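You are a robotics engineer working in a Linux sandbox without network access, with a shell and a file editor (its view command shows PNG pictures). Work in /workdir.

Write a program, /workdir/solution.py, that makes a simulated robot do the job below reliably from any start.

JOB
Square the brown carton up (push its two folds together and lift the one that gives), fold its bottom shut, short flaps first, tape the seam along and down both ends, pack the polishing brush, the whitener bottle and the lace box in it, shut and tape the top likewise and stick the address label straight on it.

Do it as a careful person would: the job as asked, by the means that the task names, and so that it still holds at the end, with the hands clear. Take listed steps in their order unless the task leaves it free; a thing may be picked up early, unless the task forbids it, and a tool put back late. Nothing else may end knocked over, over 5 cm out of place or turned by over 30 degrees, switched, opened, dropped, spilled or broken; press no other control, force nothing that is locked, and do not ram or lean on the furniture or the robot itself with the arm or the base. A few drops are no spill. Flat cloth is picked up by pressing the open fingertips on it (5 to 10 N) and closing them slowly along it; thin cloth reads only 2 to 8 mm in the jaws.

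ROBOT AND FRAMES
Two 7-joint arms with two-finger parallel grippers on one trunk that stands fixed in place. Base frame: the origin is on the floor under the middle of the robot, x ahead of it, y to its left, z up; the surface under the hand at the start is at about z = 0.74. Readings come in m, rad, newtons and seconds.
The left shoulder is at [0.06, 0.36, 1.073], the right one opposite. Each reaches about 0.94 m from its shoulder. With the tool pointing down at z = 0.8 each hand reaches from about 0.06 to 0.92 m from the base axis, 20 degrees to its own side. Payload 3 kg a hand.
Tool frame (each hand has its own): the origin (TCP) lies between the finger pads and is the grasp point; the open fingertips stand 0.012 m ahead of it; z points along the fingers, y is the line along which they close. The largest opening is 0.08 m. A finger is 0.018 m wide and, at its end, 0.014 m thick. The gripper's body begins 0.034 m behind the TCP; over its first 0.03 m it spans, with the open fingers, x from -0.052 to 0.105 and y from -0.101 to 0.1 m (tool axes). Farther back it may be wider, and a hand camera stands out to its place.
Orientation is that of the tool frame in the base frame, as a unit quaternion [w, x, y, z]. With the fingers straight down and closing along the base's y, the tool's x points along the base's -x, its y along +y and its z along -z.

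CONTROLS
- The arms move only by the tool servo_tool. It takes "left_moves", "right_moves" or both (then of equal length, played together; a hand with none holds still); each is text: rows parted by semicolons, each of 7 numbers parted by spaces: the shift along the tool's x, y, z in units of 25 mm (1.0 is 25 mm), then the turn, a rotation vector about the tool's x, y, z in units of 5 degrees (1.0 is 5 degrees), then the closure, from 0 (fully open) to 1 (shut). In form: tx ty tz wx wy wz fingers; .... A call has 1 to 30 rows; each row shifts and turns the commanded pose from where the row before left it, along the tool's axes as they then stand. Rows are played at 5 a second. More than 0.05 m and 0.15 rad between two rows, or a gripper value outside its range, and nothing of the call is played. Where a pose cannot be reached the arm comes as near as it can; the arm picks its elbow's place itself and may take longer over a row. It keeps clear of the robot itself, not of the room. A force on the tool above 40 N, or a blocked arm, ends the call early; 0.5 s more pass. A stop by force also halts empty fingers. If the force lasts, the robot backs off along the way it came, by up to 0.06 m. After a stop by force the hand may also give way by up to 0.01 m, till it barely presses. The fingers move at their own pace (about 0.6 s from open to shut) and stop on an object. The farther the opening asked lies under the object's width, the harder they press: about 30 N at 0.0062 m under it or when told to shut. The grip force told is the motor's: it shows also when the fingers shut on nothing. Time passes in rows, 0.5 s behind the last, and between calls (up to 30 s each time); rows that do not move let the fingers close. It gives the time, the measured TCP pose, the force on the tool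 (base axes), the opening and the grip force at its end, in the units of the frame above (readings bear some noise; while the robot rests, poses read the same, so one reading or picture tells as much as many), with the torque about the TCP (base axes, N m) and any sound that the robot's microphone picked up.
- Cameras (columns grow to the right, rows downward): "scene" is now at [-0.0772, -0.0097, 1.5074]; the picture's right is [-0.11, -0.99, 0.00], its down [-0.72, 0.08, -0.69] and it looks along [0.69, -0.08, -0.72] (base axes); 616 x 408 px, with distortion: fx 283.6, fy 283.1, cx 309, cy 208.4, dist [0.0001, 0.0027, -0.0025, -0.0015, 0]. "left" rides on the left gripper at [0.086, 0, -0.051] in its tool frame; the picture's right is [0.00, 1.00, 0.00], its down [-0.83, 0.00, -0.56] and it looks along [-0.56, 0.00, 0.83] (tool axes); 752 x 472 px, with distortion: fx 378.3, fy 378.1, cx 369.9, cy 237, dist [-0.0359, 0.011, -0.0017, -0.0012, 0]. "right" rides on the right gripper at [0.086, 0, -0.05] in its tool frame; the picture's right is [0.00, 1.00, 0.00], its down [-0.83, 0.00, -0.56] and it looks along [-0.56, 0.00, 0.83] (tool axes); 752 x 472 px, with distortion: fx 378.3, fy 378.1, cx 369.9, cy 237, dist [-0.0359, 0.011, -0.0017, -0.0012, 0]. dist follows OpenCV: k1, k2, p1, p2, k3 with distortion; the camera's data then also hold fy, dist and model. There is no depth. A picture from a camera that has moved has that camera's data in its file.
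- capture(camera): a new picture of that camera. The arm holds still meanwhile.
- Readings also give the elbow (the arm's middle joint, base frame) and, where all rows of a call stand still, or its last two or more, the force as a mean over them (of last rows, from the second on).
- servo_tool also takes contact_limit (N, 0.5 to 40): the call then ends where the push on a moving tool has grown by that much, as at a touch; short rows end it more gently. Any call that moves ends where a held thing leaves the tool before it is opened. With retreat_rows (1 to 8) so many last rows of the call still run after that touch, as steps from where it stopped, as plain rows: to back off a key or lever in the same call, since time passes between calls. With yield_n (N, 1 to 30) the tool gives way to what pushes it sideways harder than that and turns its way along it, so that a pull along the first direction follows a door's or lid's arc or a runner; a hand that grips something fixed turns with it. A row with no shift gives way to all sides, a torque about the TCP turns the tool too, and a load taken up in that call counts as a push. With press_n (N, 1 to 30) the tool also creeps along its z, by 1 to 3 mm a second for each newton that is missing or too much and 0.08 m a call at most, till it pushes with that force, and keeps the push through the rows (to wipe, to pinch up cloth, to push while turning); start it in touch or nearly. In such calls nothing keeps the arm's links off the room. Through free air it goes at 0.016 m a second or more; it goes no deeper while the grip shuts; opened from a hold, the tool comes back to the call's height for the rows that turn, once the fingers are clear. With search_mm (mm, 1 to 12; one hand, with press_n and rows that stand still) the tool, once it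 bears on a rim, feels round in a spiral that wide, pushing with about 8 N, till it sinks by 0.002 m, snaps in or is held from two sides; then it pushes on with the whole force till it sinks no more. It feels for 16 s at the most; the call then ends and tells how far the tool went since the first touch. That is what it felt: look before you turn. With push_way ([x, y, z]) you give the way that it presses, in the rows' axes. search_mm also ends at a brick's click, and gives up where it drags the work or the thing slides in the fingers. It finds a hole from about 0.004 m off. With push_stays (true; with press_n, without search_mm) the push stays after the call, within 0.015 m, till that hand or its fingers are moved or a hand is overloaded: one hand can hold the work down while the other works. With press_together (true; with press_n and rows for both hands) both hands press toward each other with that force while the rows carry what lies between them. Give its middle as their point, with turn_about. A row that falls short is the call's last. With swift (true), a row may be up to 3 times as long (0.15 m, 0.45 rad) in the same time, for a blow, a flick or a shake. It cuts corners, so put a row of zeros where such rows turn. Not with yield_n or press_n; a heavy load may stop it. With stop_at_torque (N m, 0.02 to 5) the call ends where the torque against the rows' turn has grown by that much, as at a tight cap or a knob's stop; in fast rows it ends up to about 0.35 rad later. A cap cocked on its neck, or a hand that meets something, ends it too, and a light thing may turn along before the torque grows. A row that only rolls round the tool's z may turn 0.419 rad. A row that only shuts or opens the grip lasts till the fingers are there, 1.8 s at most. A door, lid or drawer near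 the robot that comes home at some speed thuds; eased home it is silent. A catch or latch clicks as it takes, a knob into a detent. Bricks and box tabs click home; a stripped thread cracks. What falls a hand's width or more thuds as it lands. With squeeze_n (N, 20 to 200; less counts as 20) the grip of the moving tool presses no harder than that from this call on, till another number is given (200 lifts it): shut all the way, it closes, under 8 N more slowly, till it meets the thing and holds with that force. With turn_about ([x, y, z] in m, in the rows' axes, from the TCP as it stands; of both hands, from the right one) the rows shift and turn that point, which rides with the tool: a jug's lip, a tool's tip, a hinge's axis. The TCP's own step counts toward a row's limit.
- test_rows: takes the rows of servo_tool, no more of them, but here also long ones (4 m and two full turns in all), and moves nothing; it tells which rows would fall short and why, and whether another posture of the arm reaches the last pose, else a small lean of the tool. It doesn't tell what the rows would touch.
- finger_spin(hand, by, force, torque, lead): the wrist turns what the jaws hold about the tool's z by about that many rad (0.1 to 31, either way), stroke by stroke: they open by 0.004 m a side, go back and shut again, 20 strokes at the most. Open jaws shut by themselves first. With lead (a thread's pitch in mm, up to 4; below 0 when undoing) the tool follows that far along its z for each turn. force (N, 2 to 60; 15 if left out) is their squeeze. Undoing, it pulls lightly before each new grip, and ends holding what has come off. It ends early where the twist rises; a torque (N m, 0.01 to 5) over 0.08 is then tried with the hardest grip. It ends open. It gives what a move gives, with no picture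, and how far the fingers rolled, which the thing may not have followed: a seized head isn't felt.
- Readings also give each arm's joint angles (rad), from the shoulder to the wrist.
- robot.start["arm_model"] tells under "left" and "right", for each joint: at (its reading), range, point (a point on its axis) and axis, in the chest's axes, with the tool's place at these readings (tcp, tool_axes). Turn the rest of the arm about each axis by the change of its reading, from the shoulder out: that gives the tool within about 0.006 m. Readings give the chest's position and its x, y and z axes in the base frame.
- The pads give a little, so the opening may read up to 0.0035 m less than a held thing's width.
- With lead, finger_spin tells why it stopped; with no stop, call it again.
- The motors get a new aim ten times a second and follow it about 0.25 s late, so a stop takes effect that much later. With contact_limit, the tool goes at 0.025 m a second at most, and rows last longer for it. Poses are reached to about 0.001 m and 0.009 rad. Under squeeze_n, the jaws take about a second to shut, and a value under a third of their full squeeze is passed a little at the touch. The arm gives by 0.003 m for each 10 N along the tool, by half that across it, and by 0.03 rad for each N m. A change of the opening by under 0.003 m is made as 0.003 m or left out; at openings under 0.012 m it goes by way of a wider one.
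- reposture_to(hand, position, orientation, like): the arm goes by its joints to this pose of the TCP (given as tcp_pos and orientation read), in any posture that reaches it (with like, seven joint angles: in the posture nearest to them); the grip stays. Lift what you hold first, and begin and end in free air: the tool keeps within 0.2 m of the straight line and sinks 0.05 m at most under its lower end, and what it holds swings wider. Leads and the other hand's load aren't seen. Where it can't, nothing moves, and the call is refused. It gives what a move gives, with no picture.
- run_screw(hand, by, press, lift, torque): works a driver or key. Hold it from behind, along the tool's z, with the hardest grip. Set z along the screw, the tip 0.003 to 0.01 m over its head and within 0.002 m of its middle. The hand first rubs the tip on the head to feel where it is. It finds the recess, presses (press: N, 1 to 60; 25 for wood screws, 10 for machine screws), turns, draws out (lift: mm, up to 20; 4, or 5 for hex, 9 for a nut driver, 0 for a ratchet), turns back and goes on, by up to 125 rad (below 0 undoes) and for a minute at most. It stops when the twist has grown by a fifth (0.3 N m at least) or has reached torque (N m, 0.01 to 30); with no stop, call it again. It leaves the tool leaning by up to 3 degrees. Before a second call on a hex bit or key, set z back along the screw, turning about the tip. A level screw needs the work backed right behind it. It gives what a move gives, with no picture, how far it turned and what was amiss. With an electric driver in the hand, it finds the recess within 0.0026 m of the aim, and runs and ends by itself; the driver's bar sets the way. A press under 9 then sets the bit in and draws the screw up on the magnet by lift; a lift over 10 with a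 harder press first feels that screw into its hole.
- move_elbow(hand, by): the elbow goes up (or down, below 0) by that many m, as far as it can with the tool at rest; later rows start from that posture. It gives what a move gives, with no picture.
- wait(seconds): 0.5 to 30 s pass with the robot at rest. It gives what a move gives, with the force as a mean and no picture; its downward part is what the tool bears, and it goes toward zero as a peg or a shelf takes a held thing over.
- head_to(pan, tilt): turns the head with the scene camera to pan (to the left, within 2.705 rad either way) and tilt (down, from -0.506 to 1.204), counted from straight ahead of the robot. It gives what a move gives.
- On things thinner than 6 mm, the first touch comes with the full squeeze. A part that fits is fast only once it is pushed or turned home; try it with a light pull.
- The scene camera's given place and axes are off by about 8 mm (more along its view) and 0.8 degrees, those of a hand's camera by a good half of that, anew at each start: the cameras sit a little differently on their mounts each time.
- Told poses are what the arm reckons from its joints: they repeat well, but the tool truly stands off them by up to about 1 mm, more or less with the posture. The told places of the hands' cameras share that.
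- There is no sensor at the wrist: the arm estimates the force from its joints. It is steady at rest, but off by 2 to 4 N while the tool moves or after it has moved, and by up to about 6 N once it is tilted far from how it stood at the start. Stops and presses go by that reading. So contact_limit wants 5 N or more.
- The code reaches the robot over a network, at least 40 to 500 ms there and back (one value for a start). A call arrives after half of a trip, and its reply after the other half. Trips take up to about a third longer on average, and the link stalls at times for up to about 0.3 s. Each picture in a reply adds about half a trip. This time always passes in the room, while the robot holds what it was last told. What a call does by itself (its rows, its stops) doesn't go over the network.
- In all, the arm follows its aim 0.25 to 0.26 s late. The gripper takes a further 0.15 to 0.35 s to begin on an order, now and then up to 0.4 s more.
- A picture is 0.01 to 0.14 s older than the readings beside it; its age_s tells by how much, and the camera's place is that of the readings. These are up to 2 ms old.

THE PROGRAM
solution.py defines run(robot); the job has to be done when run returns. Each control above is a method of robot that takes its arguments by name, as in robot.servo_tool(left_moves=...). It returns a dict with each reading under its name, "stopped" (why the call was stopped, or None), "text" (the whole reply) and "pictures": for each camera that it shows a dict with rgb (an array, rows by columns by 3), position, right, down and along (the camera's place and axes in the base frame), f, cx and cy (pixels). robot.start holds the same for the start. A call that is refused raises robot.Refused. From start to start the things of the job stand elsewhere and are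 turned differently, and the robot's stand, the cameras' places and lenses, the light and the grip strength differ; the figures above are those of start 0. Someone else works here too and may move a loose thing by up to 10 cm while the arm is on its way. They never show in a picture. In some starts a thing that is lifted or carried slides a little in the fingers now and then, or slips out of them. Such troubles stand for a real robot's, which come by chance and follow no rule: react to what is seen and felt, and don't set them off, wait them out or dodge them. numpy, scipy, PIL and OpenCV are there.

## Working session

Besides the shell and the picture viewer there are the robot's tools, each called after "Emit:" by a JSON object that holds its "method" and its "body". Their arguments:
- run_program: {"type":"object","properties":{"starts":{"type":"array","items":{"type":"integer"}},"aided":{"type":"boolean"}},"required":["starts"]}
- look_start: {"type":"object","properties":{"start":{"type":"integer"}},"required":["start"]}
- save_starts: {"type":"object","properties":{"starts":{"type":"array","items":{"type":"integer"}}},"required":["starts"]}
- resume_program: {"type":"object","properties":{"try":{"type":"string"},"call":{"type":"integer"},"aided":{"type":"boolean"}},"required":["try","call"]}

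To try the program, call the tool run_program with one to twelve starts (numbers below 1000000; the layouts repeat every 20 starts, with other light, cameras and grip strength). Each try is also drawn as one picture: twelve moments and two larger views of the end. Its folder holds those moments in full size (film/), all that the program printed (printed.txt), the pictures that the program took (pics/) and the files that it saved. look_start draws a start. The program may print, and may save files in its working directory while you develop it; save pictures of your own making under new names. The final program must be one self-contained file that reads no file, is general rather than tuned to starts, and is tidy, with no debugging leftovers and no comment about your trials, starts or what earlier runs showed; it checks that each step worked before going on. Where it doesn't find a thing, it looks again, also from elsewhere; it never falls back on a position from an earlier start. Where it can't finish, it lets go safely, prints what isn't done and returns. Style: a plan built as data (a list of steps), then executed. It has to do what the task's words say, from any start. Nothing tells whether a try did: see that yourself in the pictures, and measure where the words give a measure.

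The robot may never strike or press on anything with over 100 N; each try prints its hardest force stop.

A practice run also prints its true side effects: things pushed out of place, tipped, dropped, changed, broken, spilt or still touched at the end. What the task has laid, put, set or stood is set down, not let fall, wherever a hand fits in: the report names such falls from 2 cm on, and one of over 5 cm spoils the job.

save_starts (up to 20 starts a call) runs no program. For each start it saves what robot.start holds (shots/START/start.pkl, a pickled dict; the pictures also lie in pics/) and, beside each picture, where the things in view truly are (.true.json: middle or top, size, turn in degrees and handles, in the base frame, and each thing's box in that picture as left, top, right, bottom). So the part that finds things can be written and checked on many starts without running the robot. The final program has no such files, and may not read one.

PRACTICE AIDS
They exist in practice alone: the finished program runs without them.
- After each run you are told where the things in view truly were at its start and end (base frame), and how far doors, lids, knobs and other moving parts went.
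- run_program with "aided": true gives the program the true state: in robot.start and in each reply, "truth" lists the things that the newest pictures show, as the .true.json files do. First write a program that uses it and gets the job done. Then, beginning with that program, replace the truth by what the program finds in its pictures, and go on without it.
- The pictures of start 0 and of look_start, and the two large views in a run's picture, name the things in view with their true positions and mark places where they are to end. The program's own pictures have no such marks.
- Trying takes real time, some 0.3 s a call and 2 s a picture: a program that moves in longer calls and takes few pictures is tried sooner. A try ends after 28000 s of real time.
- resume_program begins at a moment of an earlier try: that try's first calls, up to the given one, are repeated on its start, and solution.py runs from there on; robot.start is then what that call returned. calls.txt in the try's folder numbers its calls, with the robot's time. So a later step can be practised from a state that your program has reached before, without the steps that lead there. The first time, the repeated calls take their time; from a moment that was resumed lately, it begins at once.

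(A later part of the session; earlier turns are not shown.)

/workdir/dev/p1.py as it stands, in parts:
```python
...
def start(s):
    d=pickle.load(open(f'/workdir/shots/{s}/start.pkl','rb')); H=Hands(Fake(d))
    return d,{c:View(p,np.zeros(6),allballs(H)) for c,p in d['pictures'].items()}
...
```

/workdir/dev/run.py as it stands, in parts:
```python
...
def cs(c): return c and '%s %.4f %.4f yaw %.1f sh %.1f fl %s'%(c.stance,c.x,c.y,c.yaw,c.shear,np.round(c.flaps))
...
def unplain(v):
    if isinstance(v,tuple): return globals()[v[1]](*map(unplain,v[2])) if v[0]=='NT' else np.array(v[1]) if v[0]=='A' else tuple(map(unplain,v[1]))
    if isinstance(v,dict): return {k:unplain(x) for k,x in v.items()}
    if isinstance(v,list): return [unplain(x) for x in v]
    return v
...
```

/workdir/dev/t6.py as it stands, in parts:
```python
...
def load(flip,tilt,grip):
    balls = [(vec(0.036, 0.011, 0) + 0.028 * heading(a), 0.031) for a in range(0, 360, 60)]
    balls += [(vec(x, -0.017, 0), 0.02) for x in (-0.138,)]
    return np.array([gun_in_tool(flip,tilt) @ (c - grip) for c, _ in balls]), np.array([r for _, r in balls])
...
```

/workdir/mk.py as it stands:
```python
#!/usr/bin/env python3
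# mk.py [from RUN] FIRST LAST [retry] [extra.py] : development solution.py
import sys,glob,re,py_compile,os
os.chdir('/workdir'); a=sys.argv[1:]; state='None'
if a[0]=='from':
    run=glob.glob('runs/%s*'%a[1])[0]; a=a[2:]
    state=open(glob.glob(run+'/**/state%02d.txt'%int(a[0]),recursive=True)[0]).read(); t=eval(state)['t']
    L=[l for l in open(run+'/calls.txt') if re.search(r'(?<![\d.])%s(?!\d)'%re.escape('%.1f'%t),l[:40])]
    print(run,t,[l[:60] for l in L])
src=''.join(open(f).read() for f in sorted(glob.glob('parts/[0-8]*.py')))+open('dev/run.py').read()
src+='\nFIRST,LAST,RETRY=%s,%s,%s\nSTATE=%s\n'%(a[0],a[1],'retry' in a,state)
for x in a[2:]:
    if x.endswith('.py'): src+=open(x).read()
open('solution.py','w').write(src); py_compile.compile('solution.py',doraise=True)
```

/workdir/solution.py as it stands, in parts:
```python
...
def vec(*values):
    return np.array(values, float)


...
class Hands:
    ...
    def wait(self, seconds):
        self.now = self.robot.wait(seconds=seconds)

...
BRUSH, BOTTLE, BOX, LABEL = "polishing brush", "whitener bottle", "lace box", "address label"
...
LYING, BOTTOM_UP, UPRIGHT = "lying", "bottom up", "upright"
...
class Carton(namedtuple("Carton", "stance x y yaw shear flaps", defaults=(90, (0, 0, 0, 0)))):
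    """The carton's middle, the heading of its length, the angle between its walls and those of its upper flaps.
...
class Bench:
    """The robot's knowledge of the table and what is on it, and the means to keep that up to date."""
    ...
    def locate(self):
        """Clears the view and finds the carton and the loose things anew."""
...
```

```bash
cd /workdir; sed -n 275,312p runs/096_start191/calls.txt | tr '\n' ';'; echo; grep -n "def recheck" -A32 parts/60_bench.py; sed -n 30,53p parts/60_bench.py; grep -n "def survey" -A50 parts/70_steps.py; python3 - <<'EOF'
import pickle
d=pickle.load(open('/workdir/my/dry11_5.pkl','rb')); print({k:(str(v)[:300]) for k,v in d.items() if k!='fixed'})
EOF
```

```text
275 614.1 s reposture_to;276 614.2 s test_rows;277 615.7 s servo_tool;278 617.4 s servo_tool;279 619.4 s servo_tool;280 621.6 s servo_tool;281 623.2 s servo_tool;282 655.0 s servo_tool;283 656.6 s wait;284 659.2 s reposture_to;285 659.3 s capture;286 690.2 s servo_tool;287 691.8 s wait;288 691.9 s capture;289 722.8 s servo_tool;290 724.4 s wait;291 724.5 s capture;292 755.4 s servo_tool;293 757.0 s wait;294 757.1 s capture;295 788.0 s servo_tool;296 789.6 s wait;297 789.7 s capture;298 820.6 s servo_tool;299 822.2 s wait;300 822.3 s capture;301 853.2 s servo_tool;302 854.8 s wait;303 854.9 s capture;304 885.8 s servo_tool;305 887.4 s wait;306 887.5 s capture;307 918.4 s servo_tool;308 920.0 s wait;309 920.1 s capture;
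143:    def recheck(self):
144-        """Makes sure that nothing was moved while the arms were on their way."""
145-        view = self.view()
146-        shifts = np.array([(x, y, 0) for x in np.arange(-0.11, 0.111, 0.005) for y in np.arange(-0.11, 0.111, 0.005)])
147-        scores = carton_scores(view, self.carton, shifts)
148-        here = scores[np.linalg.norm(shifts, axis=1) < 0.008].max()
149-        moved = self.review(view) + ["carton"] * bool(scores.max() > max(here + 0.1, 0.6))
150-        if moved:
151-            raise Trouble("moved meanwhile: " + ", ".join(moved))
152-
153-    # reaching
154-
155-    def choose(self, ways, bulk=(), without=(), each=12, close=(), load=None):
156-        """The merit and the best choice for each hand that has ways; another hand is taken as parked."""
157-        rated = {}
158-        for h in ways:
159-            rated[h] = self.planner.rate(h, ways[h], self.blocks(*without), bulk, load or self.hands.load[h], each, close)
160-            if not rated[h]:
161-                return 0, None
162-        if len(rated) == 2:
163-            return self.planner.pair(rated["left"], rated["right"])
164-        merit, choice = beside(rated[h], *self.hands.parked_balls(OTHER[h]))
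165-        return merit, choice and {h: choice}
166-
167-    def choose_either(self, ways, **options):
168-        return max((self.choose({h: ways}, **options) for h in HANDS), key=lambda rated: rated[0])
169-
170-    def pickings(self, name, hand, carton, moved=0 * X):
171-        """The good choices with which a hand can pick a thing up beside the carton, the best first."""
172-        key = (name, hand, repr(self.things), repr(moved))
173-        if key not in self.rated:
174-            ways = fetching_ways(self.things[name] + moved, GRIPS[name])
175-            choices = self.planner.rate(hand, ways, self.blocks(name), each=THOROUGH)


def for_both(ways, *arguments):
    return {hand: ways(*arguments, hand) for hand in HANDS}


class Bench:
    """The robot's knowledge of the table and what is on it, and the means to keep that up to date."""

    def __init__(self, robot):
        self.robot = robot
        self.hands = Hands(robot)
        self.planner = self.hands.planner
        self.mounts = {camera: np.zeros(6) for camera in ("scene", *HANDS)}
        self.table, self.fixed, self.leaflets = None, [], {}
        self.carton, self.maybe = None, []
        self.things, self.held, self.rated = {}, {}, {}
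        self.lost, self.homes, self.found_again = {}, {}, {}
        self.tape_misses = 0

    @property
    def edge(self):
        return self.table.centre[0] - self.table.half[0]

23:def survey(bench):
24-    """Finds everything, and sets the three cameras right against each other on the loose things."""
25-    hands = bench.hands
26-    bench.note_room(View(bench.robot.start["pictures"]["scene"], bench.mounts["scene"], hands.all_balls()))
27-    hands.park(bench.blocks())
28-    seen = {name: [s] for name, s in find_things(bench).items()}
29-    for hand, names in (("left", (*GOODS, LABEL)), ("right", (GUN,))):
30-        places = np.array([bench.things[name][:2] for name in names])
31-        target = vec(*(places.min(0) + places.max(0)) / 2, TABLE + 0.04)
32-        poses = bench.take_up(bench.choose({hand: looking_ways(target, OPEN)}))[hand]
33-        for part in (poses[:1], poses[1:4], poses[4:]):
34-            hands.move(hand, *part, swing=0.145, hold=1)
35-            view = bench.view(hand)
36-            for name in names:
37-                seen[name] += filter(None, [bench.sight(view, name, bench.things[name])])
38-    hands.park(bench.blocks())
39-    view = bench.view()
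40-    for name, first in list(bench.things.items()):
41-        again = bench.sight(view, name, first, seen=0.5)
42-        if len(seen[name]) < 3 or not again or math.dist(again.pose[:2], first[:2]) > 0.008:
43-            del seen[name]
44-            continue
45-        seen[name] = [s._replace(pose=vec(*s.pose[:2], first[2] + wrap(s.pose[2] - first[2], SYMMETRY[name])))
46-                      for s in seen[name] + [again]]
47-    if GUN not in seen or len(seen) < 3:
48-        raise Trouble("too few things were seen from all sides")
49-    poses = calibrate(seen, bench.mounts)
50-    bench.things = {name: poses[name] if name in poses else getattr(bench.sight(view, name, seen=0.5), "pose", pose)
51-                    for name, pose in bench.things.items()}
52-    bench.note_room(view)
53-    bench.fixed.append(other_work(view, bench.edge, max(pose[1] for pose in bench.things.values())))
54-    between_y = (bench.things[LABEL][1] + bench.things[GUN][1]) / 2
55-    guesses = [Carton(LYING, bench.edge + 0.2, between_y, yaw, 2) for yaw in range(-135, -44, 3)]
56-    bench.carton, score = bench.fit_carton(view, guesses, 0.16)
57-    if score < 0.7:
58-        raise Trouble("the flat carton is not to be seen")
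59-    bench.maybe = [bench.carton]
{'mounts': "{'scene': ('A', [0.0, 0.0, 0.0, 0.0, 0.0, 0.0]), 'left': ('A', [0.0, 0.0, 0.0, 0.0, 0.0, 0.0]), 'right': ('A', [0.0, 0.0, 0.0, 0.0, 0.0, 0.0])}", 'table': "('NT', 'Block', [('A', [0.7280000000000002, 0.039999999999998925, 0.72]), ('A', [[1.0, 0.0, 0.0], [0.0, 1.0, 0.0], [0.0, 0.0, 1.0]]), ('A', [0.34, 1.0, 0.020000000000000018])])", 'carton': "('NT', 'Carton', ['upright', 0.5430000000000001, -0.16000000000000014, -140.0, 90, ('T', [0, 0, 0, 0])])", 'maybe': "[('NT', 'Carton', ['upright', 0.5430000000000001, -0.16000000000000014, -140.0, 90, ('T', [0, 0, 0, 0])])]", 'things': "{'lace box': ('A', [0.6232874507998123, 0.13032285072306293, -99.83005669273608]), 'polishing brush': ('A', [0.4844192263705115, 0.004559333911808438, 57.40429751066445]), 'whitener bottle': ('A', [0.4419364974769687, 0.19459662826729007, 0.15329882531224825]), 'address label': ('A', [0.743094243042", 'held': '{}', 'homes': '{}'}
```

```bash
cd /workdir; cat > dev/x60.py <<EOF

_D=$(python3 -c "
import pickle
print(repr(pickle.load(open('/workdir/my/dry11_5.pkl','rb'))))")
_M=$(python3 -c "
import pickle,json
print(json.dumps(pickle.load(open('/workdir/shots/11/start.pkl','rb'))['arm_model']))")
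def restore(robot,S):
    robot.start['arm_model']=_M
    robot.start.update(robot.wait(seconds=0.5))
    b=Bench(robot); vars(b).update(unplain(_D))
    b.carton=Carton(UPRIGHT,0.540,-0.239,119); b.maybe=[b.carton]
    b.things[BRUSH]=vec(0.489,0.062,57); b.things[BOX]=vec(0.668,0.063,-100)
    b.locate(); print(cs(b.carton),b.things)
    return b
STATE=1
EOF
./mk.py 5 6 retry dev/x60.py; tail -c 600 solution.py
```

```text
], [-0.057, 0.9984, 0.0002], [-0.0002, 0.0002, -1.0]], "slides": [false, false, false, false, false, false, false], "tcp": [0.5114, -0.3268, -0.0504], "tool_axes": [[-1.0, -0.0005, 0.0002], [-0.0005, 1.0, 0.0002], [-0.0002, 0.0002, -1.0]]}}
def restore(robot,S):
    robot.start['arm_model']=_M
    robot.start.update(robot.wait(seconds=0.5))
    b=Bench(robot); vars(b).update(unplain(_D))
    b.carton=Carton(UPRIGHT,0.540,-0.239,119); b.maybe=[b.carton]
    b.things[BRUSH]=vec(0.489,0.062,57); b.things[BOX]=vec(0.668,0.063,-100)
    b.locate(); print(cs(b.carton),b.things)
    return b
STATE=1
```

Emit:
{"method": "resume_program", "body": {"try": "096_start191", "call": 288, "aided": true}}

```text
start 191: the program crashed; ended at 692 s after 0 calls; force stops 0; side effects: none; picture: runs/098_start191/film.png
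truly, at the start (base frame, m): brown carton middle [0.608, -0.239, 0.742], turned -100.0 degrees; polishing brush middle [0.485, 0.003, 0.759], turned 57.0 degrees; brown carton inside top [0.565, -0.232, 0.828], turned -100.0 degrees; whitener bottle middle [0.443, 0.192, 0.775], turned -44.0 degrees; lace box middle [0.624, 0.127, 0.755], turned -100.0 degrees; address label middle [0.743, 0.031, 0.815], turned -77.0 degrees; brown carton front bottom flap middle [0.516, -0.223, 0.742], turned to 0.0 degrees (shut 90.0, open 0.0); brown carton left bottom flap middle [0.526, -0.189, 0.749], turned to 0.0 degrees (shut 90.0, open 0.0); brown carton back bottom flap middle [0.488, -0.391, 0.752], turned to 0.0 degrees (shut 90.0, open 0.0); brown carton left wall middle [0.614, -0.204, 0.749], turned to 2.0 degrees (shut 90.0, open 0.0); brown carton back wall middle [0.58, -0.406, 0.752], turned to 178.0 degrees (shut 90.0, open 0.0); steel rod middle [0.605, 0.302, 0.762], turned 0.0 degrees; steel rod middle [0.605, 0.336, 0.762], turned 0.0 degrees; brown carton left top flap middle [0.703, -0.219, 0.749], turned to 0.0 degrees (shut 90.0, open 0.0); brown carton front top flap middle [0.701, -0.254, 0.742], turned to 0.0 degrees (shut 90.0, open 0.0); steel rod middle [0.605, 0.37, 0.762], turned 0.0 degrees
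truly, at the end (base frame, m): brown carton middle [0.498, -0.163, 0.792], turned 29.0 degrees; polishing brush middle [0.489, 0.062, 0.759], turned 57.0 degrees; brown carton inside top [0.541, -0.239, 0.748], turned 29.0 degrees; whitener bottle middle [0.443, 0.192, 0.775], turned -44.0 degrees; lace box middle [0.668, 0.063, 0.755], turned -100.0 degrees; address label middle [0.743, 0.031, 0.815], turned -77.0 degrees; brown carton left top flap middle [0.435, -0.298, 0.882], turned to -0.8 degrees (shut 90.0, open 0.0); brown carton back top flap middle [0.585, -0.313, 0.886], turned to 0.6 degrees (shut 90.0, open 0.0)
truly, parts that move: brown carton front bottom flap turns from 90 (shut) to 0 (open) degrees: 0 at the start, -0.9 to 90.6 on the way, 90.5 at the end; brown carton left bottom flap turns from 90 (shut) to 0 (open) degrees: 0 at the start, -0.4 to 156 on the way, 95 at the end; brown carton back bottom flap turns from 90 (shut) to 0 (open) degrees: 0 at the start, -7.7 to 90.6 on the way, 90.5 at the end; brown carton left wall turns from 90 (shut) to 0 (open) degrees: 2 at the start, 2 to 135 on the way, 89.4 at the end; brown carton back wall turns from 90 (shut) to 0 (open) degrees: 178 at the start, 45 to 178 on the way, 90.6 at the end; brown carton left top flap turns from 90 (shut) to 0 (open) degrees: 0 at the start, -0.8 to 0 on the way, -0.8 at the end; brown carton front top flap turns from 90 (shut) to 0 (open) degrees: 0 at the start, -0.5 to 2.2 on the way, -0.2 at the end; brown carton back top flap turns from 90 (shut) to 0 (open) degrees: 0 at the start, 0 to 2.2 on the way, 0.6 at the end
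())
          ~~~~~~~~~~~~~~^^^^^^^^^^^^^^^
  File "<frozen runpy>", line 294, in run_path
  File "<frozen runpy>", line 98, in _run_module_code
  File "<frozen runpy>", line 88, in _run_code
  File "solution.py", line 2734, in <module>
    _M={"left": {"at": [0.34488, -0.12008, 0.09023, 2.26072, 0.01257, 1.00077, 0.42778], "range": [[-2.86234, 2.86234], [-1.72788, 1.72788], [-2.86234, 2.86234], [0.10472, 3.03687], [-2.86234, 2.86234], [-0.57596, 3.12414], [-3.64774, 2.07694]], "point": [[0.06, 0.36, 0.0], [0.06, 0.36, 0.0], [0.0244, 0.3728, 0.3137], [0.0987, 0.3382, 0.3236], [0.4329, 0.1848, 0.1857], [0.4329, 0.1848, 0.1857], [0.5129, 0.1483, 0.0787]], "axis": [[0.0, 0.0, -1.0], [0.338, 0.9411, 0.0], [0.1127, -0.0405, -0.9928], [0.4208, 0.9071, 0.0108], [-0.766, 0.3489, 0.5399], [0.4146, 0.91, 0.0002], [0.0002, -0.0003, 1.0]], "slides": [false, false, false, false, false, false, false], "tcp": [0.5129, 0.1484, -0.0213], "tool_axes": [[-1.0, -0.0003, 0.0002], [-0.0003, 1.0, 0.0003], [-0.0002, 0.0003, -1.0]]}, "right": {"at": [-0.00314, -0.22375, 0.07505, 2.45254, 0.02129, 0.91246, 0.05655], "range": [[-2.86234, 2.86234], [-1.72788, 1.72788], [-2.86234, 2.86234], [0.10472, 3.03687], [-2.86234, 2.86234], [-0.57596, 3.12414], [-3.64774, 2.07694]], "point": [[0.06, -0.36, 0.0], [0.06, -0.36, 0.0], [-0.0101, -0.3598, 0.3081], [0.0701, -0.3538, 0.3264], [0.4236, -0.3318, 0.1566], [0.4236, -0.3318, 0.1566], [0.5115, -0.3268, 0.0496]], "axis": [[0.0, 0.0, 1.0], [0.0031, 1.0, 0.0], [-0.2219, 0.0007, 0.9751], [-0.0701, 0.9974, -0.0166], [0.7896, 0.0453, -0.612], [-0.057, 0.9984, 0.0002], [-0.0002, 0.0002, -1.0]], "slides": [false, false, false, false, false, false, false], "tcp": [0.5114, -0.3268, -0.0504], "tool_axes": [[-1.0, -0.0005, 0.0002], [-0.0005, 1.0, 0.0002], [-0.0002, 0.0002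, -1.0]]}}
                                                                                                                                                                                                                                                                                                                                                                                                                                                                                                                                                                                                                                      ^^^^^
NameError: name 'false' is not defined. Did you mean: 'False'?
```

```bash
cd /workdir; sed -i 's/false/False/g' dev/x60.py; ./mk.py 5 6 retry dev/x60.py; python3 -c "exec(open('solution.py').read())"
```

```text
(no output)
```

Emit:
{"method": "resume_program", "body": {"try": "096_start191", "call": 288, "aided": true}}

```text
start 191: the program ran to its end; ended at 1066 s after 72 calls; force stops 0; side effects: none; picture: runs/099_start191/film.png
truly, at the start (base frame, m): brown carton middle [0.608, -0.239, 0.742], turned -100.0 degrees; polishing brush middle [0.485, 0.003, 0.759], turned 57.0 degrees; brown carton inside top [0.565, -0.232, 0.828], turned -100.0 degrees; whitener bottle middle [0.443, 0.192, 0.775], turned -44.0 degrees; lace box middle [0.624, 0.127, 0.755], turned -100.0 degrees; address label middle [0.743, 0.031, 0.815], turned -77.0 degrees; brown carton front bottom flap middle [0.516, -0.223, 0.742], turned to 0.0 degrees (shut 90.0, open 0.0); brown carton left bottom flap middle [0.526, -0.189, 0.749], turned to 0.0 degrees (shut 90.0, open 0.0); brown carton back bottom flap middle [0.488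, -0.391, 0.752], turned to 0.0 degrees (shut 90.0, open 0.0); brown carton left wall middle [0.614, -0.204, 0.749], turned to 2.0 degrees (shut 90.0, open 0.0); brown carton back wall middle [0.58, -0.406, 0.752], turned to 178.0 degrees (shut 90.0, open 0.0); steel rod middle [0.605, 0.302, 0.762], turned 0.0 degrees; steel rod middle [0.605, 0.336, 0.762], turned 0.0 degrees; brown carton left top flap middle [0.703, -0.219, 0.749], turned to 0.0 degrees (shut 90.0, open 0.0); brown carton front top flap middle [0.701, -0.254, 0.742], turned to 0.0 degrees (shut 90.0, open 0.0); steel rod middle [0.605, 0.37, 0.762], turned 0.0 degrees
truly, at the end (base frame, m): brown carton middle [0.498, -0.163, 0.792], turned 29.0 degrees; polishing brush middle [0.489, 0.062, 0.759], turned 57.0 degrees; brown carton inside top [0.541, -0.239, 0.748], turned 29.0 degrees; whitener bottle middle [0.443, 0.192, 0.775], turned -44.0 degrees; lace box middle [0.668, 0.063, 0.755], turned -100.0 degrees; address label middle [0.743, 0.031, 0.815], turned -77.0 degrees; brown carton left top flap middle [0.435, -0.298, 0.882], turned to -0.8 degrees (shut 90.0, open 0.0); brown carton back top flap middle [0.585, -0.313, 0.886], turned to 0.6 degrees (shut 90.0, open 0.0)
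truly, parts that move: brown carton front bottom flap turns from 90 (shut) to 0 (open) degrees: 0 at the start, 0 to 90.5 on the way, 90.5 at the end; brown carton left bottom flap turns from 90 (shut) to 0 (open) degrees: 0 at the start, 0 to 95 on the way, 95 at the end; brown carton back bottom flap turns from 90 (shut) to 0 (open) degrees: 0 at the start, 0 to 0 on the way, 0 at the end; brown carton left wall turns from 90 (shut) to 0 (open) degrees: 2 at the start, 2 to 2 on the way, 2 at the end; brown carton back wall turns from 90 (shut) to 0 (open) degrees: 178 at the start, 178 to 178 on the way, 178 at the end; brown carton left top flap turns from 90 (shut) to 0 (open) degrees: 0 at the start, -0.8 to 0 on the way, -0.8 at the end; brown carton front top flap turns from 90 (shut) to 0 (open) degrees: 0 at the start, -0.2 to 0 on the way, -0.2 at the end; brown carton back top flap turns from 90 (shut) to 0 (open) degrees: 0.6 at the start, 0.6 to 0.6 on the way, 0.6 at the end
upright 0.5233 -0.2341 yaw 91.2 sh 90.0 fl [ 6. -2. -2. -1.] {'lace box': array([  0.648,   0.057, -93.61 ]), 'polishing brush': array([ 0.47 ,  0.058, 56.409]), 'whitener bottle': array([0.426, 0.184, 1.506]), 'address label': array([ 0.715,  0.025, 11.843]), 'tape gun': array([ 0.564, -0.668, 19.385])}
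FAILED 5 make_room t=728 Trouble('the polishing brush has been moved') ['make_room:2310', 'give_way:1874', 'lift_aside:1825', 'take:1778']
Trouble while trying to pack the lace box: the polishing brush has been moved
FAILED 5 make_room t=770 Trouble('the polishing brush has been moved') ['make_room:2310', 'give_way:1874', 'lift_aside:1825', 'take:1778']
Trouble while trying to pack the lace box: the polishing brush has been moved
FAILED 5 make_room t=812 Trouble('the polishing brush has been moved') ['make_room:2310', 'give_way:1874', 'lift_aside:1825', 'take:1778']
Trouble while trying to pack the lace box: the polishing brush has been moved
FAILED 5 make_room t=855 Trouble('the polishing brush has been moved') ['make_room:2310', 'give_way:1874', 'lift_aside:1825', 'take:1778']
Trouble while trying to pack the lace box: the polishing brush has been moved
FAILED 5 make_room t=863 Trouble('there is no place to work on the carton') ['make_room:2312']
Trouble while trying to pack the lace box: there is no place to work on the carton
FAILED 5 make_room t=898 Trouble('there is no place to work on the carton') ['make_room:2312']
Trouble while trying to pack the lace box: there is no place to work on the carton
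FAILED 5 make_room t=931 Trouble('there is no place to work on the carton') ['make_room:2312']
Trouble while trying to pack the lace box: there is no place to work on the carton
FAILED 5 make_room t=965 Trouble('there is no place to work on the carton') ['make_room:2312']
Trouble while trying to pack the lace box: there is no place to work on the carton
FAILED 5 make_room t=999 Trouble('there is no place to work on the carton') ['make_room:2312']
Trouble while trying to pack the lace box: there is no place to work on the carton
FAILED 5 make_room t=1032 Trouble('there is no place to work on the carton') ['make_room:2312']
Trouble while trying to pack the lace box: there is no place to work on the carton
GAVE UP at 5 pack the lace box
```

```bash
cd /workdir; cp builds/u3.py solution.py; ls runs | tail -4; grep -n "def locate" -A26 parts/60_bench.py; grep -n "def review" -A22 parts/60_bench.py; cut -c1-150 dev/x60.py
```

```text
097_start191
097_start192
098_start191
099_start191
129:    def locate(self):
130-        """Clears the view and finds the carton and the loose things anew."""
131-        self.hands.park(self.everything())
132-        view = self.view()
133-        carton, score = self.fit_carton(view, self.maybe, 0.035)
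134-        if score < 0.8:
135-            turned = [c._replace(yaw=c.yaw + yaw) for c in self.maybe for yaw in range(-24, 25, 6)]
136-            carton, score = max((carton, score), self.fit_carton(view, turned, 0.12), key=lambda fit: fit[1])
137-        if score < 0.65:
138-            raise Trouble("the carton is not to be made out")
139-        self.carton, self.maybe = carton, [carton]
140-        self.review(view)
141-        return carton
142-
143-    def recheck(self):
144-        """Makes sure that nothing was moved while the arms were on their way."""
145-        view = self.view()
146-        shifts = np.array([(x, y, 0) for x in np.arange(-0.11, 0.111, 0.005) for y in np.arange(-0.11, 0.111, 0.005)])
147-        scores = carton_scores(view, self.carton, shifts)
148-        here = scores[np.linalg.norm(shifts, axis=1) < 0.008].max()
149-        moved = self.review(view) + ["carton"] * bool(scores.max() > max(here + 0.1, 0.6))
150-        if moved:
151-            raise Trouble("moved meanwhile: " + ", ".join(moved))
152-
153-    # reaching
154-
155-    def choose(self, ways, bulk=(), without=(), each=12, close=(), load=None):
104:    def review(self, view):
105-        """Notes the new places of things that the picture no longer shows at their old ones, and names them."""
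106-        moved = []
107-        for name, pose in self.things.items():
108-            s = self.sight(view, name, pose, seen=0.6)
109-            if s and math.dist(s.pose[:2], pose[:2]) > 0.012:
110-                if s.match > agreement(view, self.kind(name), pose, s.patch, self.free(view))[0] + 0.1:
111-                    self.things[name] = s.pose
112-                    moved.append(name)
113-        return moved
114-
115-    def look_down(self, target, slant):
116-        """A hand camera's view from above a point, or None."""
117-        rated = self.choose_either(gazing_ways(target, slant), bulk=[self.carton.block()])
118-        return rated[1] and self.view(*self.take_up(rated))
119-
120-    def fit_carton(self, view, guesses, reach):
121-        fits = [refine_carton(view, guess) for guess in search_carton(view, guesses, reach)]
122-        return max(fits, key=lambda fit: fit[1], default=(None, 0))
123-
124-    def expect(self, likeliest, *others):
125-        """Notes the states that the next move may leave the carton in."""
126-        self.maybe = [likeliest, self.carton, *others]

_D={'mounts': {'scene': ('A', [0.0, 0.0, 0.0, 0.0, 0.0, 0.0]), 'left': ('A', [0.0, 0.0, 0.0, 0.0, 0.0, 0.0]), 'right': ('A', [0.0, 0.0, 0.0, 0.0, 0.0,
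_M={"left": {"at": [0.34488, -0.12008, 0.09023, 2.26072, 0.01257, 1.00077, 0.42778], "range": [[-2.86234, 2.86234], [-1.72788, 1.72788], [-2.86234, 2.
def restore(robot,S):
    robot.start['arm_model']=_M
    robot.start.update(robot.wait(seconds=0.5))
    b=Bench(robot); vars(b).update(unplain(_D))
    b.carton=Carton(UPRIGHT,0.540,-0.239,119); b.maybe=[b.carton]
    b.things[BRUSH]=vec(0.489,0.062,57); b.things[BOX]=vec(0.668,0.063,-100)
    b.locate(); print(cs(b.carton),b.things)
    return b
STATE=1
```

```bash
cd /workdir; for s in 183 188 194; do cmp solution.py runs/096_start$s/solution.py && echo "same as tried at $s"; done; python3 -c "
import ast;t=ast.parse(open('solution.py').read());print([ast.unparse(n) for n in t.body if isinstance(n,(ast.Import,ast.ImportFrom))]);print('run' in [n.name for n in t.body if isinstance(n,ast.FunctionDef)])"; echo "leftovers:"; grep -nE "open\(|pickle|imwrite|imread|truth|np\.(load|save)|TODO|debug" solution.py; for s in $(seq 183 194); do echo "$s: $(tail -1 runs/096_start$s/printed.txt | cut -c1-70) | troubles $(grep -c Trouble runs/096_start$s/printed.txt) | $(grep -h slipped runs/096_start$s/printed.txt | tr '\n' ' ')"; done
```

```text
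same as tried at 183
same as tried at 188
same as tried at 194
['import heapq', 'import itertools', 'import math', 'from collections import namedtuple', 'from functools import partial', 'import cv2', 'import numpy as np', 'from scipy.optimize import least_squares', 'from scipy.spatial.transform import Rotation']
True
leftovers:
183: The carton is packed, taped and labelled. | troubles 1 | 
184: The carton is packed, taped and labelled. | troubles 1 | The whitener bottle has slipped out of the right hand. 
185: The carton is packed, taped and labelled. | troubles 0 | 
186: The carton is packed, taped and labelled. | troubles 0 | 
187: The carton is packed, taped and labelled. | troubles 0 | 
188: The carton is packed, taped and labelled. | troubles 0 | 
189: The carton is packed, taped and labelled. | troubles 2 | 
190: The carton is packed, taped and labelled. | troubles 1 | 
191: Not done: pack the lace box; pack the polishing brush; pack the whiten | troubles 10 | 
192: The carton is packed, taped and labelled. | troubles 9 | The tape gun has slipped out of the right hand. 
193: The carton is packed, taped and labelled. | troubles 0 | 
194: The carton is packed, taped and labelled. | troubles 0 | 
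```

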